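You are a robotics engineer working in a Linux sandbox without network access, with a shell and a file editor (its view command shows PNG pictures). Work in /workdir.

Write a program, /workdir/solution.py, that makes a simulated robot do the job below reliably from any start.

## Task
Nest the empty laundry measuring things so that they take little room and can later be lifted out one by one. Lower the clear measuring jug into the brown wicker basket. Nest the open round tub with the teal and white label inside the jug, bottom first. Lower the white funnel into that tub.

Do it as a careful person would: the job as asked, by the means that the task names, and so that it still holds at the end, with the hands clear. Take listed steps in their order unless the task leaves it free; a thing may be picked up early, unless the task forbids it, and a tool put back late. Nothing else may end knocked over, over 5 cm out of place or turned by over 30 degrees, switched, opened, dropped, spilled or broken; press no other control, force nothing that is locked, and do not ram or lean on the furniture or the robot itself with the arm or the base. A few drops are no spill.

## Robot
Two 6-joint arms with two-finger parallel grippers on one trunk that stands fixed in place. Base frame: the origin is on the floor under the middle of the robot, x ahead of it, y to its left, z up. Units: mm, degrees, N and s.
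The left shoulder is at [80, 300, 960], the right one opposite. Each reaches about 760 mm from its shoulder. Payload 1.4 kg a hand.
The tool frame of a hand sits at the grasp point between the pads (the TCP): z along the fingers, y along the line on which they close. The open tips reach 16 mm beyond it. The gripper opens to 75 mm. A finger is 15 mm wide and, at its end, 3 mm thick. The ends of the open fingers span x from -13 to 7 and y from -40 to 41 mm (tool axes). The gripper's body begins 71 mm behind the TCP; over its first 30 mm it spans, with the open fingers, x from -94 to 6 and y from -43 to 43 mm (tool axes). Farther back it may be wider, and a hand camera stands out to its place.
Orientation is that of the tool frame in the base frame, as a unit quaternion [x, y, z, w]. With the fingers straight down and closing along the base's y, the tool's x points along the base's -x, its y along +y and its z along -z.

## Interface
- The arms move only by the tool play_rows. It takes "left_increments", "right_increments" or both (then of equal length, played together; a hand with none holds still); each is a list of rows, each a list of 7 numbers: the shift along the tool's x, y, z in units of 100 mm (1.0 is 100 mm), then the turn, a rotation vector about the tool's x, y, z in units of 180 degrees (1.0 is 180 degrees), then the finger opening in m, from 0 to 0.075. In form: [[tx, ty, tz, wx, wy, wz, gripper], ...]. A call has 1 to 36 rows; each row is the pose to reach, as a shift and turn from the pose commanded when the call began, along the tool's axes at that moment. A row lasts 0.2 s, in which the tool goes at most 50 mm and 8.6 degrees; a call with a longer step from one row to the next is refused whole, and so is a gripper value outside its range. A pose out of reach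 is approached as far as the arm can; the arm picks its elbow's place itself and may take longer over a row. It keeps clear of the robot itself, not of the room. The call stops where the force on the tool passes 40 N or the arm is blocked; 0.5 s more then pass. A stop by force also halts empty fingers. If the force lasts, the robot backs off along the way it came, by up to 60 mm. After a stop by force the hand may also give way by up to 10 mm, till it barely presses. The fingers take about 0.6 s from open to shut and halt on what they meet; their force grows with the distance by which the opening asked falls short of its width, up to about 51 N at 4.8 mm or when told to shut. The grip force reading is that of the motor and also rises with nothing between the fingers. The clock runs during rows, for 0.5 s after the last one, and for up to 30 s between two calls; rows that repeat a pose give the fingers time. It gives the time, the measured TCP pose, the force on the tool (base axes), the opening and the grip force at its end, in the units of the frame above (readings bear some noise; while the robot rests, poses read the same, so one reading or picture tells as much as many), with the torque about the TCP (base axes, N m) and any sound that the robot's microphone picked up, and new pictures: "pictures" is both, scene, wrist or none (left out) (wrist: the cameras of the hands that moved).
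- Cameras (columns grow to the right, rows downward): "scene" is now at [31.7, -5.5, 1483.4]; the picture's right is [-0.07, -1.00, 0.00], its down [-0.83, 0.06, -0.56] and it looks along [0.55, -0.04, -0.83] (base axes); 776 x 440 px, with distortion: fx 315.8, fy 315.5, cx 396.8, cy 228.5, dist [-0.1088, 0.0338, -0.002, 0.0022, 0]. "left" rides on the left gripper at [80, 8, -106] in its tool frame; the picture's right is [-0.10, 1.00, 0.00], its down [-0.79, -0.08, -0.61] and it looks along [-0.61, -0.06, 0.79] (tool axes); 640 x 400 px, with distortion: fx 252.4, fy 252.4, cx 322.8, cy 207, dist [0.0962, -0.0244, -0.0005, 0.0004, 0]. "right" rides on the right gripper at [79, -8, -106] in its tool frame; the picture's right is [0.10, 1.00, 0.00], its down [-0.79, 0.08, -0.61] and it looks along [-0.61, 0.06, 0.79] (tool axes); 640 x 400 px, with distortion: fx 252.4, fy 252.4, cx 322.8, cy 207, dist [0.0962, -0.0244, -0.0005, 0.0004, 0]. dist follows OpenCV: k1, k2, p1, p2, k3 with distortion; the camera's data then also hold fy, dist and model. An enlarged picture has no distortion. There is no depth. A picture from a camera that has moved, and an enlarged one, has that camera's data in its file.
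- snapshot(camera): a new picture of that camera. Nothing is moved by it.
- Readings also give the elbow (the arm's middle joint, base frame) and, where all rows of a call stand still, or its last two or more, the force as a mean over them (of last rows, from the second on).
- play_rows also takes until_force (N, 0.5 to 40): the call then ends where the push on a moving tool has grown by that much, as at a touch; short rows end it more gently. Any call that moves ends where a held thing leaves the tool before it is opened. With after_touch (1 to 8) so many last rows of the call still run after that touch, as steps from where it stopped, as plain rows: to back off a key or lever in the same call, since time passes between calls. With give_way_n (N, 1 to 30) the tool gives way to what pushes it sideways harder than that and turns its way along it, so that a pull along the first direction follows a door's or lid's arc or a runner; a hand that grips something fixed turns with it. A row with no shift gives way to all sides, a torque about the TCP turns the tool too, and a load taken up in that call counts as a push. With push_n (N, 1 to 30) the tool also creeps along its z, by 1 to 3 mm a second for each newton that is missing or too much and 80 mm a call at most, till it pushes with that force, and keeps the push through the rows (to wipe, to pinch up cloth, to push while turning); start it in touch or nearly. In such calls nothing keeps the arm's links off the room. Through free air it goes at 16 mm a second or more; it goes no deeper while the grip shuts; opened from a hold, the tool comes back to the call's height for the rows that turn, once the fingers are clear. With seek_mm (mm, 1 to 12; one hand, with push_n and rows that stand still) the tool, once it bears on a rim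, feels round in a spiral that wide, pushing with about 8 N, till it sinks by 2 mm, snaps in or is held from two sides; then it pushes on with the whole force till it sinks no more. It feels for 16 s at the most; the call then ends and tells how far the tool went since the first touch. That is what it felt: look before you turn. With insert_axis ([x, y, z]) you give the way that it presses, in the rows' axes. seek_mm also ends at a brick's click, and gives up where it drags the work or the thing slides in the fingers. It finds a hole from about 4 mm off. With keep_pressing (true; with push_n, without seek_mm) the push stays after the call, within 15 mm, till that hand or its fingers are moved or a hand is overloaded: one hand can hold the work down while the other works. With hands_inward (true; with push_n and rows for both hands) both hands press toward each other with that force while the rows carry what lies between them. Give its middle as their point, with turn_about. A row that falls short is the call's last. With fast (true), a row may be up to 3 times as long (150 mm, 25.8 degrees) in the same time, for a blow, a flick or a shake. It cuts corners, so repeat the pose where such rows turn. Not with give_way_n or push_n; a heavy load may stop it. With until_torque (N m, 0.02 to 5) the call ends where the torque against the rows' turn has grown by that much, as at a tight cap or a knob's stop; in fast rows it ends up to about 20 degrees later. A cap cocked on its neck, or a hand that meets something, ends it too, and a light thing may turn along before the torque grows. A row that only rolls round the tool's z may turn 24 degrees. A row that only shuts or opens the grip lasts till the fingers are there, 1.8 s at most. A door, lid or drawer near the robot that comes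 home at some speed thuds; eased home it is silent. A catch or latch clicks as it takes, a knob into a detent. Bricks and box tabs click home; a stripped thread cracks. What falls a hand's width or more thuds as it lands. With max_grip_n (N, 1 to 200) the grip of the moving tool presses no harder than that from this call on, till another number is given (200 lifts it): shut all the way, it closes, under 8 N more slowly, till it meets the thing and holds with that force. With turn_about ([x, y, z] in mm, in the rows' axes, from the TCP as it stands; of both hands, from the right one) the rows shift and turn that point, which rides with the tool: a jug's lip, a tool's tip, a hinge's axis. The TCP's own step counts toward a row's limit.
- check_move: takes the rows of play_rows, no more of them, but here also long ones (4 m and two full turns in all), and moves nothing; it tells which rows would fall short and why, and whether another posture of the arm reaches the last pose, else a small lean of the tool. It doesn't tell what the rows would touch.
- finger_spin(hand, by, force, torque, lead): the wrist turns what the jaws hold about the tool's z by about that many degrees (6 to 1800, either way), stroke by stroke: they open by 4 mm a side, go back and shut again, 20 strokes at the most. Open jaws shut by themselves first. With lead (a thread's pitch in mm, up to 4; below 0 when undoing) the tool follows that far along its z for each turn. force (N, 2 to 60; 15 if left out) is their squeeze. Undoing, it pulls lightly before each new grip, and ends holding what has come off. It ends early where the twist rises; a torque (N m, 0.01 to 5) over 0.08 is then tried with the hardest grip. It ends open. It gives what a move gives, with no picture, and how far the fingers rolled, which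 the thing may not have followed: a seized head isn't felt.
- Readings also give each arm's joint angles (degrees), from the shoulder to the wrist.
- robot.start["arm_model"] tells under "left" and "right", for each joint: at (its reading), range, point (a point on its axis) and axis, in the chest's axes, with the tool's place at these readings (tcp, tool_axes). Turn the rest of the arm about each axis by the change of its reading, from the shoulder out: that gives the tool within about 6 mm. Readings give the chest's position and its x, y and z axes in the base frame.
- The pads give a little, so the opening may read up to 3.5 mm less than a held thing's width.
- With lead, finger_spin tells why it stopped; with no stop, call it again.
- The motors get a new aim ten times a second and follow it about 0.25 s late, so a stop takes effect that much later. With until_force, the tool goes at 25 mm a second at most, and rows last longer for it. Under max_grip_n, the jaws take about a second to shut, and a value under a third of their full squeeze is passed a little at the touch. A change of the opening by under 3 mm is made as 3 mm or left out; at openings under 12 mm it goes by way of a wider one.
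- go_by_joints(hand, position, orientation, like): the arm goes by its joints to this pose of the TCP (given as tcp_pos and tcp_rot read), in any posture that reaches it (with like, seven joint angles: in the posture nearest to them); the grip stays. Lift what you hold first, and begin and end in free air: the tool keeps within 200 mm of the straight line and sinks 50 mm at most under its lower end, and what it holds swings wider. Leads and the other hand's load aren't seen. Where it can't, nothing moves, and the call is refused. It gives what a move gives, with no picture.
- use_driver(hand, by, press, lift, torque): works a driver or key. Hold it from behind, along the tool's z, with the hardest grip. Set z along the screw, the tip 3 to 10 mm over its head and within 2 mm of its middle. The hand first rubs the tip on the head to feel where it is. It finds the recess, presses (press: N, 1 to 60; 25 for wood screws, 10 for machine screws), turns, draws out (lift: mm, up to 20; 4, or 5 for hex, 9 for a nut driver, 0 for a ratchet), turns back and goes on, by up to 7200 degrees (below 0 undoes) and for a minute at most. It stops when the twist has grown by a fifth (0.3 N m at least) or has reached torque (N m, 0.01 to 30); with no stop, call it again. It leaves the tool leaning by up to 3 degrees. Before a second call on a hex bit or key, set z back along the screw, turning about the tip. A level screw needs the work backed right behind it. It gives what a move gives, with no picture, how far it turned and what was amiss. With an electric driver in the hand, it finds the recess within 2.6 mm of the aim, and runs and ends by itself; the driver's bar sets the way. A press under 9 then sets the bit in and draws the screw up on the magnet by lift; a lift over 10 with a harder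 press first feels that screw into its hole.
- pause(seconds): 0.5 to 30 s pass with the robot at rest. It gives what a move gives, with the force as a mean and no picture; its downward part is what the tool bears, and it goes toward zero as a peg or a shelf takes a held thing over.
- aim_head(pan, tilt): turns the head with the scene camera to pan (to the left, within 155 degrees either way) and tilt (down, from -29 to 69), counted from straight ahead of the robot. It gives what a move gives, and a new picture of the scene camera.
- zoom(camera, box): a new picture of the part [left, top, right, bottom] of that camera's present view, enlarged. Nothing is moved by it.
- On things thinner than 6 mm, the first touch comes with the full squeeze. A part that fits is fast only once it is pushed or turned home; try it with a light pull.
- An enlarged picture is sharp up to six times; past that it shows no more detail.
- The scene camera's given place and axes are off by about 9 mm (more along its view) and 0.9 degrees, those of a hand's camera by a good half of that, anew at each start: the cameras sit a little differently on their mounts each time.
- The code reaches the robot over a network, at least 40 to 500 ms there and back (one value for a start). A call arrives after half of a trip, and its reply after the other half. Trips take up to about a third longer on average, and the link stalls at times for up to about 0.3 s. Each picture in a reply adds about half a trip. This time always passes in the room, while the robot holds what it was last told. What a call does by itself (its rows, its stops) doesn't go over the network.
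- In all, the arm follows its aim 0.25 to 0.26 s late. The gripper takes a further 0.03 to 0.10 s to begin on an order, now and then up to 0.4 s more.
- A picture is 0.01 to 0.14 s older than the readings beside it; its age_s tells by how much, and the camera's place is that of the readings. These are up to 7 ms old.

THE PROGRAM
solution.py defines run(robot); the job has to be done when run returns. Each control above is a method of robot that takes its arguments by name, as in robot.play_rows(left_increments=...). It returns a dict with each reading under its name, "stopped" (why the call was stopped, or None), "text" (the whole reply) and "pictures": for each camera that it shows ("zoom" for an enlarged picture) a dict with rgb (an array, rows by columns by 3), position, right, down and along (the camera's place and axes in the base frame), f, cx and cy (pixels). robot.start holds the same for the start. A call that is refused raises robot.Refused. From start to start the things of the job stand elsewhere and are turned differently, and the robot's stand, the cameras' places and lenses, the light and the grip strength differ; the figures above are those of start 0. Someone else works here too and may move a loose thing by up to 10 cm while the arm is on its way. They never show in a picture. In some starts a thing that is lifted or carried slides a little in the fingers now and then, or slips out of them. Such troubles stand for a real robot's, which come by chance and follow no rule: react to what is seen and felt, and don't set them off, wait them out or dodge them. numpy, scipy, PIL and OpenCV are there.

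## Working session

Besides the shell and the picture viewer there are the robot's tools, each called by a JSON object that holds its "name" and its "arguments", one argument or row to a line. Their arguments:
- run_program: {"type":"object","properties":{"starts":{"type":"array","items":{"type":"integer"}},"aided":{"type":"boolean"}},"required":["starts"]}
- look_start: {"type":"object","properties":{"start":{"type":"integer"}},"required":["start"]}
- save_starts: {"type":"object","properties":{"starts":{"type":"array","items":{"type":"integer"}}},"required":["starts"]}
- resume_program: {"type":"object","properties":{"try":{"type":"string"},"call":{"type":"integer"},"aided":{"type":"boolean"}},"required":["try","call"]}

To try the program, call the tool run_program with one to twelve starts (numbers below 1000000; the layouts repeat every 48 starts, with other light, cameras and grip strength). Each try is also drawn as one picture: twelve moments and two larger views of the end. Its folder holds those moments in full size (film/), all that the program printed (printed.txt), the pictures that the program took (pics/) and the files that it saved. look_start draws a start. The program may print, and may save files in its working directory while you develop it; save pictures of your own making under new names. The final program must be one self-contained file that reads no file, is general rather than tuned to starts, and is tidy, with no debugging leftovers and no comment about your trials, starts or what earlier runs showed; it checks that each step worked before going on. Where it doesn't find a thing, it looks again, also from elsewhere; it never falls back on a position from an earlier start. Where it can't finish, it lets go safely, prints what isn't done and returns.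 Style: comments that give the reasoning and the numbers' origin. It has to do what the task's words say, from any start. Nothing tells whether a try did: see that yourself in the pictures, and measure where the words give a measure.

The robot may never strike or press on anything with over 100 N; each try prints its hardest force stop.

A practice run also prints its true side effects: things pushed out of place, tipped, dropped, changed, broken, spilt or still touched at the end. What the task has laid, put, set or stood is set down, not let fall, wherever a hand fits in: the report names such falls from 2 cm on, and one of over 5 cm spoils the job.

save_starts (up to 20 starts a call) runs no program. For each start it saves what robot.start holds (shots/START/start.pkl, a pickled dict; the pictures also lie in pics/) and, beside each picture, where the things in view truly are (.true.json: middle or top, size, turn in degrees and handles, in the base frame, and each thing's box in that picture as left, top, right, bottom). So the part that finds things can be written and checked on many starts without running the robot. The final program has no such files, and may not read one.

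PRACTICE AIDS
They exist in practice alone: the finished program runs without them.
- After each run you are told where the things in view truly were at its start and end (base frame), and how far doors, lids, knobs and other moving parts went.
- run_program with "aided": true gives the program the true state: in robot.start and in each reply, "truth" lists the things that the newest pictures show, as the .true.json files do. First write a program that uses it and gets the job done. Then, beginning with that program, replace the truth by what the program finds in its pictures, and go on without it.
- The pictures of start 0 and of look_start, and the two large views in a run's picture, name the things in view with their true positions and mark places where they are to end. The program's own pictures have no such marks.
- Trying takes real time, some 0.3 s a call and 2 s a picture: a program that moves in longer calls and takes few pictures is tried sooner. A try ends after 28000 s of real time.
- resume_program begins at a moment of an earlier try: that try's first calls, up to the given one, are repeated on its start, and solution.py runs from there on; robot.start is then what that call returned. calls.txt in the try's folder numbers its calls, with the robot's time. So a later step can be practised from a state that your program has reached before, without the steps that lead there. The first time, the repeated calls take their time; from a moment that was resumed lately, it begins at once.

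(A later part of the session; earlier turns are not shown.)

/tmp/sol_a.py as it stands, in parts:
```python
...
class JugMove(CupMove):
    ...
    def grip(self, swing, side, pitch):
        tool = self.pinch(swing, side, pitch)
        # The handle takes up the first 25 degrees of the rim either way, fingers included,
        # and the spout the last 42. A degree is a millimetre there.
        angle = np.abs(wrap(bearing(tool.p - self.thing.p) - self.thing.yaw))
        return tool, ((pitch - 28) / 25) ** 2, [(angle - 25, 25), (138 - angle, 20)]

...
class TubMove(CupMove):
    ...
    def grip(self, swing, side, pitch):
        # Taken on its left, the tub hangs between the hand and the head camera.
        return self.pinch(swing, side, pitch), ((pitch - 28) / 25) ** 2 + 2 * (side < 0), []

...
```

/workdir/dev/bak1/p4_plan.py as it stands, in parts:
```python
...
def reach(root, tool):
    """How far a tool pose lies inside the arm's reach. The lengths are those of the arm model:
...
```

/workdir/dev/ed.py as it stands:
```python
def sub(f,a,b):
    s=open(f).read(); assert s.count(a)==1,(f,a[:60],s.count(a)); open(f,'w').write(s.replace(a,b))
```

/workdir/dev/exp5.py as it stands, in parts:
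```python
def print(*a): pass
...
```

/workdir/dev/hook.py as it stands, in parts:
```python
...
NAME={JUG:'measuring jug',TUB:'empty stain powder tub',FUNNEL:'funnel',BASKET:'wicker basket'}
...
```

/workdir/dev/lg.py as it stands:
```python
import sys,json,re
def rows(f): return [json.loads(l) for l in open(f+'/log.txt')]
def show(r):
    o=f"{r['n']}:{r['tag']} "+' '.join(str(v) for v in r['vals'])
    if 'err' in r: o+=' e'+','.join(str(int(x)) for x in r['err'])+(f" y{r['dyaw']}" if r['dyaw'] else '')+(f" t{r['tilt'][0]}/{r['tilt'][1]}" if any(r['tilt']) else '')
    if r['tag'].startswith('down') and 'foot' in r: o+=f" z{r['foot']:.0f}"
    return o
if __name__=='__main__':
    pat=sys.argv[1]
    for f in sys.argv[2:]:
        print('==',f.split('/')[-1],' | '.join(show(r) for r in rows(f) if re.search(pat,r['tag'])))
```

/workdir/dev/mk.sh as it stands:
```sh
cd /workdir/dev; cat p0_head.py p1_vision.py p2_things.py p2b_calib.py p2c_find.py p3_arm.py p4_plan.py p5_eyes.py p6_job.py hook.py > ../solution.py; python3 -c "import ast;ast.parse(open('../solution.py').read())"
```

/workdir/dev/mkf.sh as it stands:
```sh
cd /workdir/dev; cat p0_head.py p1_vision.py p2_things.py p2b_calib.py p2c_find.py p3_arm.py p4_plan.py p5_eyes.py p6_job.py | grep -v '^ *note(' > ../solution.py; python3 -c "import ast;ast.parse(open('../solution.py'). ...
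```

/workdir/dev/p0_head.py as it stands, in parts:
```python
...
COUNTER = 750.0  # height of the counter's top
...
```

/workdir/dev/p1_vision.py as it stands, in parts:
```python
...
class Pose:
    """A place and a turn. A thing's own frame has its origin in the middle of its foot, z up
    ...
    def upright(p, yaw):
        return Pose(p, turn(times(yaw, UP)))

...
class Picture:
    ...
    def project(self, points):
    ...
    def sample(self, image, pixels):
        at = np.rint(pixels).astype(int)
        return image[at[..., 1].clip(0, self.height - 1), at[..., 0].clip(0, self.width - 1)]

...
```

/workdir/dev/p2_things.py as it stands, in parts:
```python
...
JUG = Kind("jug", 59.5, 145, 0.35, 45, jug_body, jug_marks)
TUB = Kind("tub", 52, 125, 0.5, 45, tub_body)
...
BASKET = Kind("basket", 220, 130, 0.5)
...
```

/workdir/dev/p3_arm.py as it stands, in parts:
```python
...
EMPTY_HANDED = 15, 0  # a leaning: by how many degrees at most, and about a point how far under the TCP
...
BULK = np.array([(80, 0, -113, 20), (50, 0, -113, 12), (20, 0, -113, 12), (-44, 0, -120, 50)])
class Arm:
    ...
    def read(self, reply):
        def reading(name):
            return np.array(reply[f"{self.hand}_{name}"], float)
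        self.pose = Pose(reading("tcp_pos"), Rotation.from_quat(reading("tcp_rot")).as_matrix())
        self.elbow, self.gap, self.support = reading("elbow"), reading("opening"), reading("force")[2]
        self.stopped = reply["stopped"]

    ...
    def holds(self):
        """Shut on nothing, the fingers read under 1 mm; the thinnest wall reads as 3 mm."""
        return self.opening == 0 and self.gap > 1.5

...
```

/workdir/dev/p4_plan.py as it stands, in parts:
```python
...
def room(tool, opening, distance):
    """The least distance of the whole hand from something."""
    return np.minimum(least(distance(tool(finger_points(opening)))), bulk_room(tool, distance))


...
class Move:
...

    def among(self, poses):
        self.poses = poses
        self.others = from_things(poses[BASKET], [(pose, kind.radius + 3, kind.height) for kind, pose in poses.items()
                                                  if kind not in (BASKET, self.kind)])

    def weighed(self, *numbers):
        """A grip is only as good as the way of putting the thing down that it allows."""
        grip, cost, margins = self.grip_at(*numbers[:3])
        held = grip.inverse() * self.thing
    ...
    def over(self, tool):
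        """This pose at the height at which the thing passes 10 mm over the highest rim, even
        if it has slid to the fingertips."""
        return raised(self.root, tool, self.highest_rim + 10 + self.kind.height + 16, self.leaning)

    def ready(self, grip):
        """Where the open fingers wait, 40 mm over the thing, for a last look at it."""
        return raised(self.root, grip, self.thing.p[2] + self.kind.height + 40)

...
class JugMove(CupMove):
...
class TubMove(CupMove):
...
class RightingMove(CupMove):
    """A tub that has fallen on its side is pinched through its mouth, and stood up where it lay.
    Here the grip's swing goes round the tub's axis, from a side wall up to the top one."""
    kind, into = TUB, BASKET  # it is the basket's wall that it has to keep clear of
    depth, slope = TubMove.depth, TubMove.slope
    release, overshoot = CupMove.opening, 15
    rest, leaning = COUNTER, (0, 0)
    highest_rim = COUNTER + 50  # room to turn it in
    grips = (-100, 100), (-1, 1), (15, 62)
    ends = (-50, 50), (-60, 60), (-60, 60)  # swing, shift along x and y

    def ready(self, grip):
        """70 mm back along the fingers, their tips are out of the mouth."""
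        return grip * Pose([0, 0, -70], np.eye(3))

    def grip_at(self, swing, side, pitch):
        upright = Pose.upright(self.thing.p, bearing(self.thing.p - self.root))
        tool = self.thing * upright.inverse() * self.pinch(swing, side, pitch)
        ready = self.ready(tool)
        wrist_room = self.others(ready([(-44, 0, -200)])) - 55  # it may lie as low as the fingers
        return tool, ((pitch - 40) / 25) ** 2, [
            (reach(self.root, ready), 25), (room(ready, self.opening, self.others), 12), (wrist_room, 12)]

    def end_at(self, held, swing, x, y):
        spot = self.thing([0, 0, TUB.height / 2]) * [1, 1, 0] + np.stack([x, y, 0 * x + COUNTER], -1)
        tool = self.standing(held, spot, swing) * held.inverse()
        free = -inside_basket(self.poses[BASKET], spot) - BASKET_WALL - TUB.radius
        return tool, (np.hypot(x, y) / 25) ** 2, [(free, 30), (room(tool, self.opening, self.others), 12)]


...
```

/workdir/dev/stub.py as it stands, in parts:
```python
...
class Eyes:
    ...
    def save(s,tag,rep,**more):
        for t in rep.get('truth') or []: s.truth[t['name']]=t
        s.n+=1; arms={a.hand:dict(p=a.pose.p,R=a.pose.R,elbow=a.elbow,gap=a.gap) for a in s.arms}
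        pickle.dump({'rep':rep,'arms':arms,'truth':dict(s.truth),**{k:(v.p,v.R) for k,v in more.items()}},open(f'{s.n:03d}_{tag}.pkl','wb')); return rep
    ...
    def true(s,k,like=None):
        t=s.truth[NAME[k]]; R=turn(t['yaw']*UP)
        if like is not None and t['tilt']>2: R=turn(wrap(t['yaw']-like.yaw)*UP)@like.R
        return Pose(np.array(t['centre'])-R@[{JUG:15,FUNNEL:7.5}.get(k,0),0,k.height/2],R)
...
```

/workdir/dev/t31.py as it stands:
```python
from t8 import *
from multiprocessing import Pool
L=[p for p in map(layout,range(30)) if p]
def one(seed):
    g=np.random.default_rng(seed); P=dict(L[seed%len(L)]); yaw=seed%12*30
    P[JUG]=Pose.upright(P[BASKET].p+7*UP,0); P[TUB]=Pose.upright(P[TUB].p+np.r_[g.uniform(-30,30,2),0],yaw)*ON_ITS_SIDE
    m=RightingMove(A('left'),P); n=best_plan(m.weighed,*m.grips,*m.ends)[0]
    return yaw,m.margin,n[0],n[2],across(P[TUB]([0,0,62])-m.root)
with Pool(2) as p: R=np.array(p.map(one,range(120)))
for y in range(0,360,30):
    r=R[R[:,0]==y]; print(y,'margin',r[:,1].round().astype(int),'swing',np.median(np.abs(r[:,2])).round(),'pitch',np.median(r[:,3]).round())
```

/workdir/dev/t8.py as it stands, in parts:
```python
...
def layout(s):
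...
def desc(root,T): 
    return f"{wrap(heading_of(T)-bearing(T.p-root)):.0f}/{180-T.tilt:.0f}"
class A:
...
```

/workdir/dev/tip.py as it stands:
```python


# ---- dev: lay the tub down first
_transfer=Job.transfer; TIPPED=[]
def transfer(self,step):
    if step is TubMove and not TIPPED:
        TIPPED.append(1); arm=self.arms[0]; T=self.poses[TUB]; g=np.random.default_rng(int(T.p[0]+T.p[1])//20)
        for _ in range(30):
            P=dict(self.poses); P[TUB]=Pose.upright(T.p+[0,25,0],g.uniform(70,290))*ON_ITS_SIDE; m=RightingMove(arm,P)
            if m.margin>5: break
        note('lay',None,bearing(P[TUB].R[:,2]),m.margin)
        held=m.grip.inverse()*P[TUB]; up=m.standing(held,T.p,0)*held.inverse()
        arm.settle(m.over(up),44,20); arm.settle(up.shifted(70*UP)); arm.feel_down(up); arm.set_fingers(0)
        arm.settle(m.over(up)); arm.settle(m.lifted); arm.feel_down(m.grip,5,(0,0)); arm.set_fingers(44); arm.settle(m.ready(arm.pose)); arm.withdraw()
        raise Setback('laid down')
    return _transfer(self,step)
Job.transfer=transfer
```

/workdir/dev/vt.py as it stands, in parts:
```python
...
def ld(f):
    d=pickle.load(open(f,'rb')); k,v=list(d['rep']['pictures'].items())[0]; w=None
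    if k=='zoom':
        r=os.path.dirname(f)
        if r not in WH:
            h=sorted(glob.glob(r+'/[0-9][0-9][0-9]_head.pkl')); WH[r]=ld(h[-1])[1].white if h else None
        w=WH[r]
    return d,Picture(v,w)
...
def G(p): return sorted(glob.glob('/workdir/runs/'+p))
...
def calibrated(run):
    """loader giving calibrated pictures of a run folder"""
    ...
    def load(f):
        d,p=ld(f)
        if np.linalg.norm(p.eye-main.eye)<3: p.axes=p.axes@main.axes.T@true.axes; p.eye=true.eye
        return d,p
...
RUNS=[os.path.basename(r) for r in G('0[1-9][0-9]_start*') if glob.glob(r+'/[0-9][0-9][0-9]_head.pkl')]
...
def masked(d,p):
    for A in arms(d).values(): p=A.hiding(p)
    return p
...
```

{"name": "run_program", "arguments": {
  "starts": [288,291,293,300,320,323],
  "aided": true
}}

```text
start 288: the program ran to its end; ended at 578 s after 188 calls; force stops 0; side effects: stain powder tub tipped; picture: runs/044_start288/film.png
truly, at the start (base frame, mm): measuring jug middle [464.0, -292.0, 822.0], turned 149.0 degrees; wicker basket middle [467.0, 22.0, 815.0], turned 96.0 degrees; empty stain powder tub middle [513.0, 313.0, 813.0], turned -12.0 degrees; funnel middle [579.0, -550.0, 792.0], turned 86.0 degrees; top left built-in cupboard drawer middle [559.0, 313.0, 556.0], slid to 0.0 (shut 0.0, open 353.0)
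truly, at the end (base frame, mm): measuring jug middle [465.0, 2.0, 830.0], turned -129.0 degrees; wicker basket middle [467.0, 22.0, 815.0], turned 96.0 degrees; empty stain powder tub middle [374.0, 357.0, 798.0], turned 42.0 degrees; funnel middle [579.0, -550.0, 792.0], turned 86.0 degrees
truly, parts that move: top left built-in cupboard drawer slides from 0 (shut) to 353 (open) mm: 0 at the start, 0 to 0 on the way, 0 at the end; work light rocker turns from -7 (shut) to 7 (open) degrees: 7 at the start, 7 to 7 on the way, 7 at the end
Looking again: the jug is no longer where it was seen.
Looking again: laid down.
Looking again: the left arm was stopped on its way.
Looking again: the left arm was stopped on its way.
Looking again: the left arm was stopped on its way.
Looking again: the left arm was stopped on its way.
Looking again: the left arm was stopped on its way.
Looking again: the left arm was stopped on its way.
Not done: the tub is not seen in the jug.
Not done: the funnel is not seen in the tub.

start 291: the program ran to its end; ended at 557 s after 206 calls; force stops 2, the hardest at 40 N; side effects: stain powder tub tipped; picture: runs/044_start291/film.png
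truly, at the start (base frame, mm): measuring jug middle [597.0, -131.0, 822.0], turned 92.0 degrees; wicker basket middle [550.0, 200.0, 815.0], turned -90.0 degrees; empty stain powder tub middle [454.0, 466.0, 813.0], turned -92.0 degrees; funnel middle [488.0, -382.0, 792.0], turned 29.0 degrees
truly, at the end (base frame, mm): measuring jug middle [523.0, 133.0, 830.0], turned 89.0 degrees; wicker basket middle [550.0, 200.0, 815.0], turned -90.0 degrees; empty stain powder tub middle [447.0, 482.0, 798.0], turned -174.0 degrees; funnel middle [488.0, -382.0, 792.0], turned 29.0 degrees
truly, parts that move: work light rocker turns from -7 (shut) to 7 (open) degrees: 7 at the start, 7 to 7 on the way, 7 at the end; top left built-in cupboard drawer slides from 0 (shut) to 353 (open) mm: 0 at the start, 0 to 0 on the way, 0 at the end
Looking again: laid down.
Looking again: the left arm was stopped on its way.
Looking again: the left arm was stopped on its way.
Looking again: the left arm was stopped on its way.
Looking again: the left arm was stopped on its way.
Looking again: the left arm was stopped on its way.
Looking again: the left arm was stopped on its way.
Looking again: the left arm was stopped on its way.
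Not done: the tub is not seen in the jug.
Not done: the funnel is not seen in the tub.

start 293: the program ran to its end; ended at 304 s after 241 calls; force stops 0; side effects: none; picture: runs/044_start293/film.png
truly, at the start (base frame, mm): measuring jug middle [453.0, -284.0, 822.0], turned -90.0 degrees; wicker basket middle [500.0, 0.0, 815.0], turned -90.0 degrees; empty stain powder tub middle [526.0, 416.0, 813.0], turned -85.0 degrees; funnel middle [430.0, -568.0, 792.0], turned -150.0 degrees; top left built-in cupboard drawer middle [559.0, 313.0, 556.0], slid to 0.0 (shut 0.0, open 353.0)
truly, at the end (base frame, mm): measuring jug middle [493.0, -5.0, 830.0], turned -112.0 degrees; wicker basket middle [500.0, 0.0, 815.0], turned -90.0 degrees; empty stain powder tub middle [498.0, 10.0, 825.0], turned -130.0 degrees; funnel middle [511.0, 14.0, 821.0], turned -1.0 degrees
truly, parts that move: top left built-in cupboard drawer slides from 0 (shut) to 353 (open) mm: 0 at the start, 0 to 0 on the way, 0 at the end; work light rocker turns from -7 (shut) to 7 (open) degrees: 7 at the start, 7 to 7 on the way, 7 at the end; top right built-in cupboard drawer slides from 0 (shut) to 353 (open) mm: 0 at the start, 0 to 0 on the way, 0 at the end
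Looking again: laid down.

start 300: the program ran to its end; ended at 441 s after 292 calls; force stops 0; side effects: none; picture: runs/044_start300/film.png
truly, at the start (base frame, mm): measuring jug middle [524.0, -386.0, 822.0], turned -18.0 degrees; wicker basket middle [500.0, -12.0, 815.0], turned -89.0 degrees; empty stain powder tub middle [569.0, 470.0, 813.0], turned 162.0 degrees; funnel middle [482.0, -538.0, 792.0], turned 14.0 degrees; top left built-in cupboard drawer middle [559.0, 363.0, 556.0], slid to 0.0 (shut 0.0, open 353.0)
truly, at the end (base frame, mm): measuring jug middle [495.0, 8.0, 830.0], turned 30.0 degrees; wicker basket middle [500.0, -12.0, 815.0], turned -89.0 degrees; empty stain powder tub middle [484.0, 1.0, 825.0], turned 123.0 degrees; funnel middle [494.0, 10.0, 821.0], turned 48.0 degrees
truly, parts that move: top left built-in cupboard drawer slides from 0 (shut) to 353 (open) mm: 0 at the start, 0 to 0 on the way, 0 at the end; work light rocker turns from -7 (shut) to 7 (open) degrees: 7 at the start, 7 to 7 on the way, 7 at the end; middle left built-in cupboard drawer slides from 0 (shut) to 353 (open) mm: 0 at the start, 0 to 0 on the way, 0 at the end; top right built-in cupboard drawer slides from 0 (shut) to 353 (open) mm: 0 at the start, 0 to 0 on the way, 0 at the end
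Looking again: laid down.

start 320: the program ran to its end; ended at 297 s after 225 calls; force stops 0; side effects: none; picture: runs/044_start320/film.png
truly, at the start (base frame, mm): measuring jug middle [432.0, -172.0, 822.0], turned -8.0 degrees; wicker basket middle [500.0, 150.0, 815.0], turned -90.0 degrees; empty stain powder tub middle [543.0, 438.0, 813.0], turned -11.0 degrees; funnel middle [480.0, -326.0, 792.0], turned 31.0 degrees; top left built-in cupboard drawer middle [559.0, 463.0, 556.0], slid to 0.0 (shut 0.0, open 353.0)
truly, at the end (base frame, mm): measuring jug middle [506.0, 82.0, 830.0], turned 38.0 degrees; wicker basket middle [500.0, 150.0, 815.0], turned -90.0 degrees; empty stain powder tub middle [496.0, 73.0, 825.0], turned -73.0 degrees; funnel middle [507.0, 80.0, 821.0], turned 22.0 degrees
truly, parts that move: top left built-in cupboard drawer slides from 0 (shut) to 353 (open) mm: 0 at the start, 0 to 0 on the way, 0 at the end; work light rocker turns from -7 (shut) to 7 (open) degrees: 7 at the start, 7 to 7 on the way, 7 at the end; right built-in cupboard door turns from 0 (shut) to 108 (open) degrees: 0 at the start, 0 to 0 on the way, 0 at the end
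Looking again: laid down.

start 323: the program ran to its end; ended at 463 s after 287 calls; force stops 0; side effects: none; picture: runs/044_start323/film.png
truly, at the start (base frame, mm): measuring jug middle [480.0, -210.0, 822.0], turned 131.0 degrees; wicker basket middle [450.0, 100.0, 815.0], turned -90.0 degrees; empty stain powder tub middle [475.0, 527.0, 813.0], turned 32.0 degrees; funnel middle [439.0, -490.0, 792.0], turned 94.0 degrees; top left built-in cupboard drawer middle [509.0, 413.0, 556.0], slid to 0.0 (shut 0.0, open 353.0)
truly, at the end (base frame, mm): measuring jug middle [455.0, 35.0, 830.0], turned -144.0 degrees; wicker basket middle [463.0, 86.0, 815.0], turned -93.0 degrees; empty stain powder tub middle [467.0, 44.0, 825.0], turned -97.0 degrees; funnel middle [459.0, 35.0, 821.0], turned -125.0 degrees
truly, parts that move: top left built-in cupboard drawer slides from 0 (shut) to 353 (open) mm: 0 at the start, 0 to 0 on the way, 0 at the end; work light rocker turns from -7 (shut) to 7 (open) degrees: 7 at the start, 7 to 7 on the way, 7 at the end; top right built-in cupboard drawer slides from 0 (shut) to 353 (open) mm: 0 at the start, 0 to 0 on the way, 0 at the end
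Looking again: laid down.
```

```bash
cd /workdir/dev; for s in 288 291 293 300 320 323; do python3 lg.py '^lay|plan|grip|STOP|AGAIN' ../runs/044_start$s | cut -c1-520; done; python3 - <<'E'
import json
for s in (288,291,323):
    R=[json.loads(l) for l in open(f'../runs/044_start{s}/log.txt')]
    t=[r['t'] for r in R if r['tag']=='SETBACK' and 'laid' in r['vals'][0]][0]
    M=[l for l in open(f'../runs/044_start{s}/moves.txt') if float(l.split()[0])>t][:7]
    print(s); print(''.join(m[:110].rstrip()+'\n' for m in M),end='')
    if s==323: print([(r['t'],r['truth']['basket'][:2]) for r in R if r['tag'] in('basket','unmoved basket')])
E
```

```text
== 044_start288 11:plan right 29.99 16.79 25.47 -15.26 -1.84 | 19:plan right 28.03 23.38 20.99 -16.97 2.07 | 20:grip -2.73 4.7 | 29:lay 97.71 12.04 | 29:STOP stopped in row 3 (left hand): the arm was blocked; the commanded pose is now the measured one | 29:STOP stopped in row 4 (left hand): the arm was blocked; the commanded pose is now the measured one | 37:plan left 47.83 14.65 0.48 0.1 0.35 | 37:STOP stopped in row 3 (left hand): the arm was blocked; the commanded pose is now the measured one | 45:plan left 47.8
== 044_start291 11:plan right 57.83 9.3 17.08 -78.11 23.81 | 12:grip -5.02 8.6 | 21:lay 86.99 19.7 | 21:STOP stopped in row 4 (left hand): the arm was blocked; the commanded pose is now the measured one | 29:plan left 61.68 12.15 20.04 -1.48 7.79 | 29:STOP stopped in row 14 (left hand): the arm was blocked; the commanded pose is now the measured one | 37:plan left 65.46 12.12 20.91 -4.22 6.52 | 37:STOP stopped in row 14 (left hand): the arm was blocked; the commanded pose is now the measured one | 45:plan left 61.6
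== 044_start293 11:plan right 35.38 19.12 4.06 -5.06 18.52 | 12:grip -1.9 4.6 | 21:lay -126.8 24.63 | 27:plan left 38.61 19.77 10.04 | 28:grip -1.1 5.6 | 39:plan right 55.5 2.91 11.63 -4.1 5.78 | 40:grip 0.9 14.2
== 044_start300 11:plan right 32.51 24.19 -1.17 7.96 16.4 | 12:grip -0.71 5.3 | 21:lay -82.66 12.89 | 29:plan left 46.64 12.42 9.44 -1.58 -2.01 | 30:grip 9.55 5.9 | 40:plan left 37.96 19.92 7.85 | 41:grip -0.9 6.0 | 52:plan right 52.89 3.35 -0.17 3.85 2.09 | 53:grip -1.5 15.8
== 044_start320 11:plan right 36.98 13.76 15.89 -73.29 18.65 | 12:grip -3.47 6.0 | 21:lay 149.83 14.0 | 27:plan left 35.22 19.89 0.41 | 28:grip -1.5 5.8 | 39:plan right 52.59 3.13 -5.24 2.4 4.27 | 40:grip -1.0 15.8
== 044_start323 11:plan right 32.44 12.15 22.95 -50.59 -4.37 | 12:grip -2.59 5.2 | 21:lay -116.77 23.76 | 29:plan left 66.21 -4.23 -6.53 -1.5 3.59 | 30:grip 3.84 2.4 | 33:AGAIN 0.0 | 45:plan left 30.67 19.96 3.71 | 46:grip -2.59 4.9 | 57:plan right 12.0 2.76 18.78 -0.85 14.6 | 58:grip 1.1 13.3
288
252.2 l 9 [424.  366.  963.2] Fz -0.6 gap 43.8 stopped in row 3 (left hand): the arm was blocked; the commande
253.6 l 2 [424.8 366.7 969. ] Fz -1.3 gap 43.8 None
257.4 l 14 [164.9 422.2 963.3] Fz 1.7 gap 19.8 None
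308.1 l 20 [241.3 386.6 982.4] Fz 3.2 gap 43.8 stopped in row 15 (left hand): the arm was blocked (forearm on
309.4 l 2 [241.3 386.4 982.5] Fz 1.6 gap 43.8 None
313.0 l 13 [165.5 426.8 956.5] Fz 1.6 gap 19.8 None
363.3 l 20 [234.9 390.2 976. ] Fz 1.0 gap 43.8 stopped in row 14 (left hand): the arm was blocked (forearm on
291
204.2 l 14 [410.1 553.2 950.3] Fz 0.8 gap 43.9 stopped in row 14 (left hand): the arm was blocked; the command
205.4 l 3 [410.6 553.5 968.5] Fz 0.1 gap 43.9 None
208.6 l 13 [165.  423.8 961.9] Fz 2.9 gap 19.9 None
254.6 l 14 [406.6 550.9 955.8] Fz 2.2 gap 43.9 stopped in row 14 (left hand): the arm was blocked; the command
255.6 l 2 [406.9 551.5 965.9] Fz -1.3 gap 43.9 None
256.6 l 2 [406. 549. 973.] Fz -1.4 gap 43.9 None
259.9 l 13 [165.3 427.3 963.4] Fz 3.4 gap 19.9 None
323
225.5 l 28 [367.6 365.4 951.6] Fz 1.7 gap 43.8 None
226.7 l 4 [367.7 368.  916.4] Fz 4.1 gap 43.8 None
227.7 l 3 [368.4 368.  909.3] Fz 3.5 gap 43.8 None
228.6 l 3 [369.9 368.6 907.4] Fz 3.0 gap 43.8 None
231.1 l 5 [433.4 372.5 840.7] Fz 5.7 gap 43.8 None
232.6 l 2 [434.7 372.1 843.1] Fz 2.5 gap 2.4 None
234.9 l 8 [409.4 367.2 898.1] Fz -7.8 gap 2.4 None
[(18.2, [450.0, 100.0]), (57.5, [450.0, 100.0]), (105.1, [450.0, 100.0]), (175.8, [450.0, 100.0]), (247.0, [463.0, 86.0]), (257.5, [463.0, 86.0]), (268.1, [463.0, 86.0]), (296.0, [463.0, 86.0]), (384.6, [463.0, 86.0]), (460.5, [463.0, 86.0])]
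```

```bash
cd /workdir/dev; cp final_042.py ../solution.py; cat ../runs/044_start{288,291}/moves.txt | grep -o 'stopped in row.*' | sed 's/stopped in row [0-9]* //' | cut -c1-150 | sort | uniq -c; python3 - <<'E'
from PIL import Image
M=Image.new('RGB',(1280,400))
for k,s in enumerate((288,291)):
    im=Image.open(f'/workdir/runs/044_start{s}/film.png'); M.paste(im.crop((0,200,1280,400)),(0,200*k))
M.save('/tmp/f.png')
E
```

```text
      4 (left hand): the arm was blocked (forearm on something outside); the commanded pose is now the measured one
     10 (left hand): the arm was blocked; the commanded pose is now the measured one
      2 (left hand): the force on the tool passed its limit at 40 N (the readings are from after the stop); the commanded pose is now the measured one
```

View /tmp/f.png

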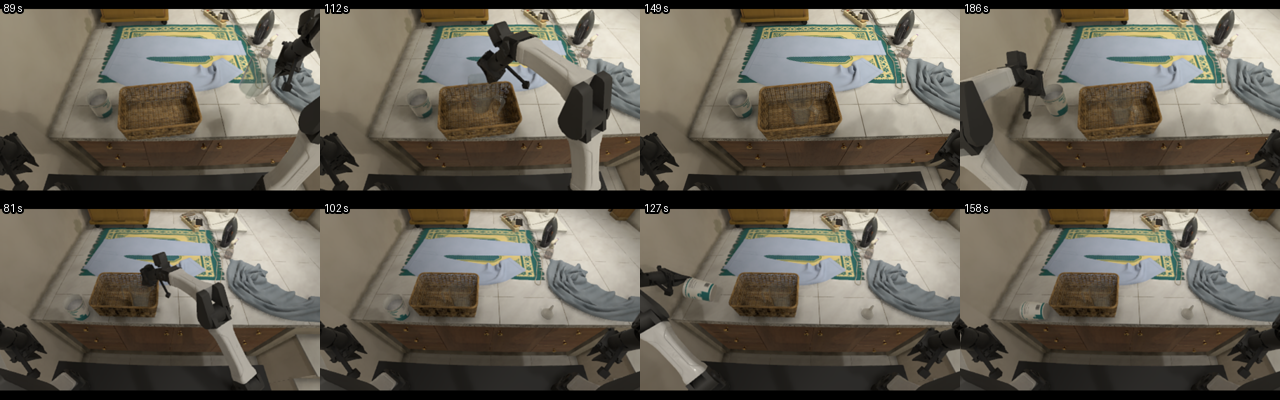

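```bash
cd /workdir/dev; python3 - <<'E'
from ed import sub
sub('p4_plan.py','''    rest, leaning = COUNTER, (0, 0)
    highest_rim = COUNTER + 50  # room to turn it in
''','''    rest, leaning, highest_rim = COUNTER, EMPTY_HANDED, JugMove.highest_rim
''')
sub('p4_plan.py','''    def ready(self, grip):
        """70 mm''','''    def among(self, poses):
        """A wall may stand beside the counter, so the hand stays within its own width of the tub."""
        super().among(poses)
        things, self.middle = self.others, self.thing([0, 0, TUB.height / 2]) * [1, 1, 0]
        self.others = lambda points: np.minimum(things(points), abs(self.middle[1]) + 130 - np.abs(points[..., 1]))

    def ready(self, grip):
        """70 mm''')
sub('p4_plan.py','''spot = self.thing([0, 0, TUB.height / 2]) * [1, 1, 0] + np.stack''','''spot = self.middle + np.stack''')
sub('p4_plan.py','''        return tool, ((pitch - 40) / 25) ** 2, [
            (reach(self.root, ready), 25), (room(ready, self.opening, self.others), 12), (wrist_room, 12)]
''','''        return tool, ((pitch - 40) / 25) ** 2, [
            (reach(self.root, ready), 25), (reach(self.root, self.over(ready)), 20),
            (room(ready, self.opening, self.others), 12), (wrist_room, 12)]

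    def beside(self, end):
        return self.over(end)
''')
sub('t31.py','g.uniform(-30,30,2),0]','g.uniform(-30,30,2)+[0,25],0]')
sub('tip.py','g.uniform(70,290)','g.uniform(150,310)')
sub('tip.py','m.margin>5','m.margin>0')
E
python3 t31.py
```

```text
0 margin [-172 -208  -90 -179 -100 -115 -168 -128 -112 -184] swing 11.0 pitch 62.0
30 margin [-227 -338 -191 -146 -180 -191 -167 -201 -255 -227] swing 17.0 pitch 62.0
60 margin [-110  -98 -111 -153 -180 -134 -110 -142 -208 -124] swing 13.0 pitch 62.0
90 margin [-131 -132 -131 -134 -132 -131 -131 -131 -131 -131] swing 30.0 pitch 62.0
120 margin [-11 -10 -10  -7 -12 -14 -11 -12 -10 -13] swing 87.0 pitch 62.0
150 margin [12 11 12 11 12 13 12 12 11 12] swing 68.0 pitch 48.0
180 margin [ 2 11 14 12 -8 25 25 -4 22 -1] swing 66.0 pitch 42.0
210 margin [26  8 -7 25 25 25 -6 -2  3 25] swing 70.0 pitch 43.0
240 margin [ 12  -9  23  12  12  -6   9  25 -19  12] swing 34.0 pitch 56.0
270 margin [-16   1 -38 -38 -14 -23 -30  18  -5 -12] swing 20.0 pitch 62.0
300 margin [-29  -2  12  12 -46 -13 -11  11 -58  11] swing 52.0 pitch 62.0
330 margin [  20 -183  -93 -100  -72 -102  -35  -73    4   16] swing 56.0 pitch 62.0
```

```bash
cd /workdir/dev; sh mk.sh; cat tip.py >> ../solution.py
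```

```text
(no output)
```

{"name": "run_program", "arguments": {
  "starts": [288,291,295,323,328,332],
  "aided": true
}}

```text
start 288: the program ran to its end; ended at 250 s after 118 calls; force stops 0; side effects: stain powder tub tipped; picture: runs/045_start288/film.png
truly, at the start (base frame, mm): measuring jug middle [464.0, -292.0, 822.0], turned 149.0 degrees; wicker basket middle [467.0, 22.0, 815.0], turned 96.0 degrees; empty stain powder tub middle [513.0, 313.0, 813.0], turned -12.0 degrees; funnel middle [579.0, -550.0, 792.0], turned 86.0 degrees; top left built-in cupboard drawer middle [559.0, 313.0, 556.0], slid to 0.0 (shut 0.0, open 353.0)
truly, at the end (base frame, mm): measuring jug middle [463.0, 6.0, 830.0], turned -128.0 degrees; wicker basket middle [467.0, 22.0, 815.0], turned 96.0 degrees; empty stain powder tub middle [655.0, 249.0, 799.0], turned 44.0 degrees; funnel middle [579.0, -550.0, 792.0], turned 86.0 degrees
truly, parts that move: top left built-in cupboard drawer slides from 0 (shut) to 353 (open) mm: 0 at the start, 0 to 0 on the way, 0 at the end; work light rocker turns from -7 (shut) to 7 (open) degrees: 7 at the start, 7 to 7 on the way, 7 at the end
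Looking again: laid down.
Giving up: no hand can get at the tub.
Not done: the tub is not seen in the jug.
Not done: the funnel is not seen in the tub.

start 291: the program ran to its end; ended at 332 s after 166 calls; force stops 0; side effects: stain powder tub tipped; stain powder tub on the floor; picture: runs/045_start291/film.png
truly, at the start (base frame, mm): measuring jug middle [597.0, -131.0, 822.0], turned 92.0 degrees; wicker basket middle [550.0, 200.0, 815.0], turned -90.0 degrees; empty stain powder tub middle [454.0, 466.0, 813.0], turned -92.0 degrees; funnel middle [488.0, -382.0, 792.0], turned 29.0 degrees
truly, at the end (base frame, mm): measuring jug middle [533.0, 135.0, 830.0], turned 88.0 degrees; wicker basket middle [550.0, 200.0, 815.0], turned -90.0 degrees; empty stain powder tub middle [391.0, 519.0, 63.0], turned -169.0 degrees; funnel middle [488.0, -382.0, 792.0], turned 29.0 degrees
truly, parts that move: work light rocker turns from -7 (shut) to 7 (open) degrees: 7 at the start, 7 to 7 on the way, 7 at the end; top left built-in cupboard drawer slides from 0 (shut) to 353 (open) mm: 0 at the start, 0 to 0 on the way, 0 at the end
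Looking again: laid down.
Giving up: the tub can't be found.
Not done: the tub is not seen in the jug.
Not done: the funnel is not seen in the tub.

start 295: the program ran to its end; ended at 310 s after 144 calls; force stops 2, the hardest at 40 N; side effects: stain powder tub tipped; picture: runs/045_start295/film.png
truly, at the start (base frame, mm): measuring jug middle [581.0, -282.0, 822.0], turned -163.0 degrees; wicker basket middle [505.0, 11.0, 815.0], turned 89.0 degrees; empty stain powder tub middle [538.0, 385.0, 813.0], turned 9.0 degrees; funnel middle [551.0, -573.0, 792.0], turned -70.0 degrees; top left built-in cupboard drawer middle [609.0, 313.0, 556.0], slid to 0.0 (shut 0.0, open 353.0)
truly, at the end (base frame, mm): measuring jug middle [483.0, -13.0, 830.0], turned -119.0 degrees; wicker basket middle [505.0, 11.0, 815.0], turned 89.0 degrees; funnel middle [551.0, -573.0, 792.0], turned -70.0 degrees
truly, parts that move: top left built-in cupboard drawer slides from 0 (shut) to 353 (open) mm: 0 at the start, 0 to 0 on the way, 0 at the end; work light rocker turns from -7 (shut) to 7 (open) degrees: 7 at the start, 7 to 7 on the way, 7 at the end; lower floor light rocker turns from -7 (shut) to 7 (open) degrees: 7 at the start, 7 to 7 on the way, 7 at the end
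Looking again: laid down.
Giving up: the tub can't be found.
Not done: the tub is not seen in the jug.
Not done: the funnel is not seen in the tub.

start 323: the program ran to its end; ended at 480 s after 258 calls; force stops 6, the hardest at 40 N; side effects: none; picture: runs/045_start323/film.png
truly, at the start (base frame, mm): measuring jug middle [480.0, -210.0, 822.0], turned 131.0 degrees; wicker basket middle [450.0, 100.0, 815.0], turned -90.0 degrees; empty stain powder tub middle [475.0, 527.0, 813.0], turned 32.0 degrees; funnel middle [439.0, -490.0, 792.0], turned 94.0 degrees; top left built-in cupboard drawer middle [509.0, 413.0, 556.0], slid to 0.0 (shut 0.0, open 353.0)
truly, at the end (base frame, mm): measuring jug middle [445.0, 47.0, 830.0], turned -137.0 degrees; wicker basket middle [450.0, 100.0, 815.0], turned -90.0 degrees; empty stain powder tub middle [497.0, 598.0, 813.0], turned -91.0 degrees; funnel middle [439.0, -490.0, 792.0], turned 94.0 degrees
truly, parts that move: top left built-in cupboard drawer slides from 0 (shut) to 353 (open) mm: 0 at the start, 0 to 0 on the way, 0 at the end; work light rocker turns from -7 (shut) to 7 (open) degrees: 7 at the start, 7 to 7 on the way, 7 at the end
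Looking again: laid down.
Looking again: the left arm was stopped on its way.
Looking again: the left arm was stopped on its way.
Looking again: the left arm was stopped on its way.
Looking again: the left arm was stopped on its way.
Looking again: the left arm was stopped on its way.
Looking again: the left arm was stopped on its way.
Not done: the tub is not seen in the jug.
Not done: the funnel is not seen in the tub.

start 328: the program ran to its end; ended at 314 s after 240 calls; force stops 0; side effects: none; picture: runs/045_start328/film.png
truly, at the start (base frame, mm): measuring jug middle [500.0, -245.0, 822.0], turned -90.0 degrees; wicker basket middle [478.0, 47.0, 815.0], turned -93.0 degrees; empty stain powder tub middle [553.0, 431.0, 813.0], turned 49.0 degrees; funnel middle [554.0, -436.0, 792.0], turned -44.0 degrees; top left built-in cupboard drawer middle [559.0, 413.0, 556.0], slid to 0.0 (shut 0.0, open 353.0)
truly, at the end (base frame, mm): measuring jug middle [457.0, 6.0, 830.0], turned -112.0 degrees; wicker basket middle [478.0, 47.0, 815.0], turned -93.0 degrees; empty stain powder tub middle [462.0, 18.0, 825.0], turned -88.0 degrees; funnel middle [474.0, 22.0, 821.0], turned 9.0 degrees
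truly, parts that move: top left built-in cupboard drawer slides from 0 (shut) to 353 (open) mm: 0 at the start, 0 to 0 on the way, 0 at the end; work light rocker turns from -7 (shut) to 7 (open) degrees: 7 at the start, 7 to 7 on the way, 7 at the end; lower floor light rocker turns from -7 (shut) to 7 (open) degrees: 7 at the start, 7 to 7 on the way, 7 at the end; top right built-in cupboard drawer slides from 0 (shut) to 353 (open) mm: 0 at the start, 0 to 0 on the way, 0 at the end
Looking again: laid down.

start 332: the program ran to its end; ended at 421 s after 301 calls; force stops 0; side effects: none; picture: runs/045_start332/film.png
truly, at the start (base frame, mm): measuring jug middle [533.0, -334.0, 822.0], turned 88.0 degrees; wicker basket middle [509.0, 4.0, 815.0], turned -91.0 degrees; empty stain powder tub middle [529.0, 381.0, 813.0], turned -166.0 degrees; funnel middle [473.0, -514.0, 792.0], turned -62.0 degrees; top left built-in cupboard drawer middle [609.0, 363.0, 556.0], slid to 0.0 (shut 0.0, open 353.0)
truly, at the end (base frame, mm): measuring jug middle [533.0, -8.0, 830.0], turned 127.0 degrees; wicker basket middle [509.0, 4.0, 815.0], turned -91.0 degrees; empty stain powder tub middle [543.0, -21.0, 825.0], turned -139.0 degrees; funnel middle [556.0, -21.0, 821.0], turned -22.0 degrees
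truly, parts that move: top left built-in cupboard drawer slides from 0 (shut) to 353 (open) mm: 0 at the start, 0 to 0 on the way, 0 at the end; work light rocker turns from -7 (shut) to 7 (open) degrees: 7 at the start, 7 to 7 on the way, 7 at the end; top right built-in cupboard drawer slides from 0 (shut) to 353 (open) mm: 0 at the start, 0 to 0 on the way, 0 at the end
Looking again: laid down.
```

```bash
cd /workdir/dev; cp final_042.py ../solution.py; python3 - <<'E'
import json,glob
for f in sorted(glob.glob('../runs/045_*')):
    R=[json.loads(l) for l in open(f+'/log.txt')]
    i=[k for k,r in enumerate(R) if r['tag']=='lay'][0]; o=[]
    for r in R[i:]:
        if r['tag'] in('lay','grip','STOP','AGAIN'): o.append(r['tag']+str([v if not isinstance(v,str) else v[30:75] for v in r['vals']]))
        if r['tag']=='plan': o.append(f"plan m{r['vals'][2]} tilt{r['truth']['tub'][4]} B{r['truth']['basket'][:2]}")
    print(f[-3:],' | '.join(o[:8]))
E
```

```text
288 lay[170.16, 12.48] | STOP['the held thing left the tool; the commanded p'] | plan m-120.12 tilt87 B[467.0, 22.0]
291 lay[162.36, 11.55]
295 lay[-65.1, 10.49] | STOP['the force on the tool passed its limit at 40 '] | STOP['the force on the tool passed its limit at 40 ']
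323 lay[-84.01, 15.12] | plan m23.96 tilt87 B[450.0, 100.0] | grip[-4.09, 5.9] | plan m19.89 tilt0 B[450.0, 100.0] | STOP['the force on the tool passed its limit at 40 '] | plan m19.76 tilt0 B[450.0, 100.0] | STOP['the force on the tool passed its limit at 40 '] | plan m19.8 tilt0 B[450.0, 100.0]
328 lay[-151.94, 25.18] | plan m19.84 tilt0 B[478.0, 47.0] | grip[-1.95, 6.5] | plan m2.93 tilt0 B[478.0, 47.0] | grip[-3.7, 16.0]
332 lay[-118.3, 12.06] | plan m11.8 tilt87 B[509.0, 4.0] | grip[11.23, 5.9] | plan m12.4 tilt0 B[509.0, 4.0] | grip[1.41, 8.4] | plan m2.93 tilt0 B[509.0, 4.0] | grip[-0.2, 15.8]
```

```bash
cd /workdir/dev; grep -B3 -m1 'passed its limit' ../runs/045_start323/moves.txt | cut -c1-100; python3 - <<'E'
exec(open('t8.py').read().split("if __name__")[0])
import re
T=[]
for s in range(30):
    P=layout(s)
    if P: T.append(P[TUB].p[1])
P={BASKET:Pose.upright([450,100,750],-90),JUG:Pose.upright([455,57,757],0),TUB:Pose.upright([497,598,750],0)}
m=TubMove(A('left'),P); print('grip',m.grip.p.round(),desc(m.root,m.grip),'bulk y max',(m.grip(BULK[:,:3])[:,1]+BULK[:,3]).round(), 'wrist',m.grip([-44,0,-200]).round())
# wall against the drawer, and the tub against the drawer
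for s in range(30):
    t={}
    for f in glob.glob(f'../shots/{s}/**/*.true.json',recursive=True):
        j=json.load(open(f)); j=j['things'] if isinstance(j,dict) and 'things' in j else j
        for x in j: t[x['name']]=x
    if 'top left built-in cupboard drawer' in t and NAME[TUB] in t: print(int(t[NAME[TUB]]['centre'][1]-t['top left built-in cupboard drawer']['centre'][1]),end=' ')
E
python3 - <<'E'
from PIL import Image
import glob
f=sorted(glob.glob('/workdir/runs/045_start323/film/*.png')); print(); print([x.split('/')[-1] for x in f])
M=Image.new('RGB',(1200,340))
for k,i in enumerate((8,9,10)):
    im=Image.open(f[i]); M.paste(im.crop((0,40,400,380)),(400*k,0))
M.save('/tmp/f.png')
E
```

```text
322.7 l 15 [164.1 422.9 964.4] Fz 3.1 gap 19.6 None
340.5 l 14 [ 447.   612.4 1049.8] Fz -4.0 gap 43.4 None
342.0 l 3 [ 456.3  615.5 1051.4] Fz 6.6 gap 43.0 None
343.4 l 6 [ 467.3  615.9 1038.5] Fz -4.3 gap 43.8 stopped in row 4 (left hand): the force on the too
grip [466. 638. 853.] 5/39 bulk y max [564. 574. 591. 662.] wrist [ 395.  579. 1036.]
0 9 58 -40 103 -19 72 43 -53 2 83 107 101 -43 62 50 -36 3 84 -47 22 -9 23 -40 17 
['00_0s.png', '01_18s.png', '02_56s.png', '03_78s.png', '04_109s.png', '05_163s.png', '06_217s.png', '07_313s.png', '08_373s.png', '09_418s.png', '10_443s.png', '11_480s.png']
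```

View /tmp/f.png

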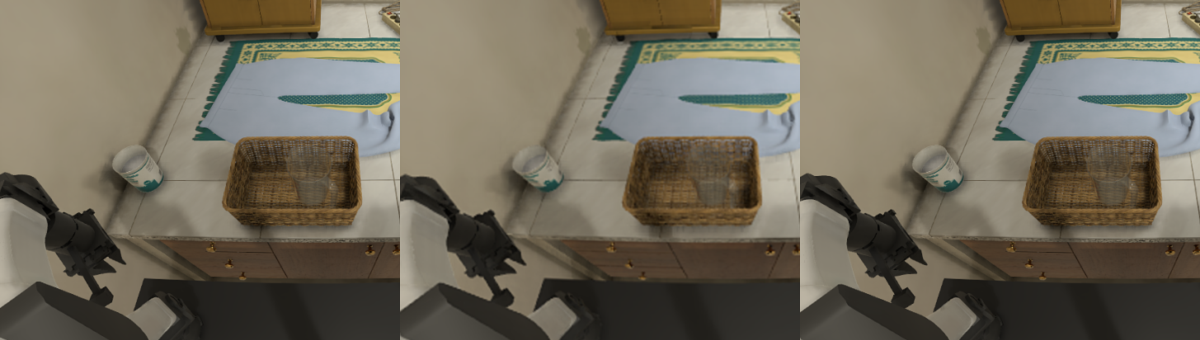

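```bash
cd /workdir/dev; grep -B3 -m1 'passed its limit' ../runs/045_start295/moves.txt | cut -c1-60; cat > t32.py <<'E'
from vt import *
import matplotlib; matplotlib.use('Agg'); import matplotlib.pyplot as plt
runs=[r for r in RUNS if r>'034']
fig,ax=plt.subplots(1,2,figsize=(11,3.4)); ims=[]; DATA=[]
for r in runs:
    L=calibrated(r); f=G(r+'/[0-9][0-9][0-9]_head.pkl')[-1]; d,p=L(f); p=masked(d,p)
    t=d['truth'].get('top left built-in cupboard drawer')
    if not t: continue
    y0=t['centre'][1]; ys=np.arange(y0-100,y0+450,3.); xs=np.arange(420,1000,6.)
    at=p.project(np.stack(np.broadcast_arrays(xs[:,None],ys[None],750.),-1)); ok=p.holds(at)
    for a,im in zip(ax,(p.layers[0],p.brown)):
        v=np.where(ok,p.sample(im,at),np.nan); a.plot(ys-y0,np.nanmedian(v,0),lw=.5); a.grid(True)
    ims.append(p.sample(p.rgb,at).clip(0,255).astype(np.uint8)[::-1,::-1])
plt.tight_layout(); plt.savefig('/tmp/p.png',dpi=100)
from PIL import Image
P=Image.open('/tmp/p.png').convert('RGB'); M=Image.new('RGB',(1110,340+100)); M.paste(P,(0,0))
for k,i in enumerate(ims[:6]): M.paste(Image.fromarray(i),(185*k,340))
M.save('/tmp/p.png'); print(len(ims))
E
python3 t32.py 2>&1 | tail -3
```

```text
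139.1 l 2 [ 604.1  384.6 1025.7] Fz -7.8 gap 16.0 None
140.5 l 3 [ 599.4  386.1 1049.8] Fz -7.0 gap 16.0 None
141.5 l 3 [ 598.4  386.5 1034.4] Fz -6.8 gap 16.0 None
142.7 l 3 [596.1 378.1 985.2] Fz -3.1 gap 15.7 stopped in ro
    import matplotlib; matplotlib.use('Agg'); import matplotlib.pyplot as plt
    ^^^^^^^^^^^^^^^^^
ModuleNotFoundError: No module named 'matplotlib'
```

View /tmp/p.png

```text
The path /tmp/p.png does not exist. Please provide a valid path.
```

```bash
cd /workdir/dev; cat > t32.py <<'E'
from vt import *
runs=[r for r in RUNS if r>'034']
M=np.full((400,1110,3),255,np.uint8); ims=[]
for r in runs:
    L=calibrated(r); f=G(r+'/[0-9][0-9][0-9]_head.pkl')[-1]; d,p=L(f); p=masked(d,p)
    t=d['truth'].get('top left built-in cupboard drawer')
    if not t: continue
    y0=t['centre'][1]; ys=np.arange(y0-100,y0+450,3.); xs=np.arange(420,1000,6.)
    at=p.project(np.stack(np.broadcast_arrays(xs[:,None],ys[None],750.),-1)); ok=p.holds(at)
    for k,(im,lo,hi) in enumerate(((p.layers[0],3.8,5.2),(p.brown,-.2,.3))):
        v=np.nan_to_num(np.nanmedian(np.where(ok,p.sample(im,at),np.nan),0))
        cv2.polylines(M,[np.stack([ys-y0+100+555*k,290-(v-lo)/(hi-lo)*290],1).astype(np.int32)],False,[int(c) for c in np.random.randint(0,200,3)],1)
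    ims.append(p.sample(p.rgb,at).clip(0,255).astype(np.uint8)[::-1])
for k in range(2):
    for y in range(-100,450,50): cv2.line(M,(y+100+555*k,0),(y+100+555*k,290),(210,210,210)); cv2.putText(M,str(y),(y+100+555*k,288),0,.35,(0,0,0))
for k,i in enumerate(ims[:6]): M[300:300+i.shape[0],185*k:185*k+i.shape[1]]=i
cv2.imwrite('/tmp/p.png',M[...,::-1]); print(len(ims))
E
python3 t32.py 2>&1 | tail -1
```

```text
18
```

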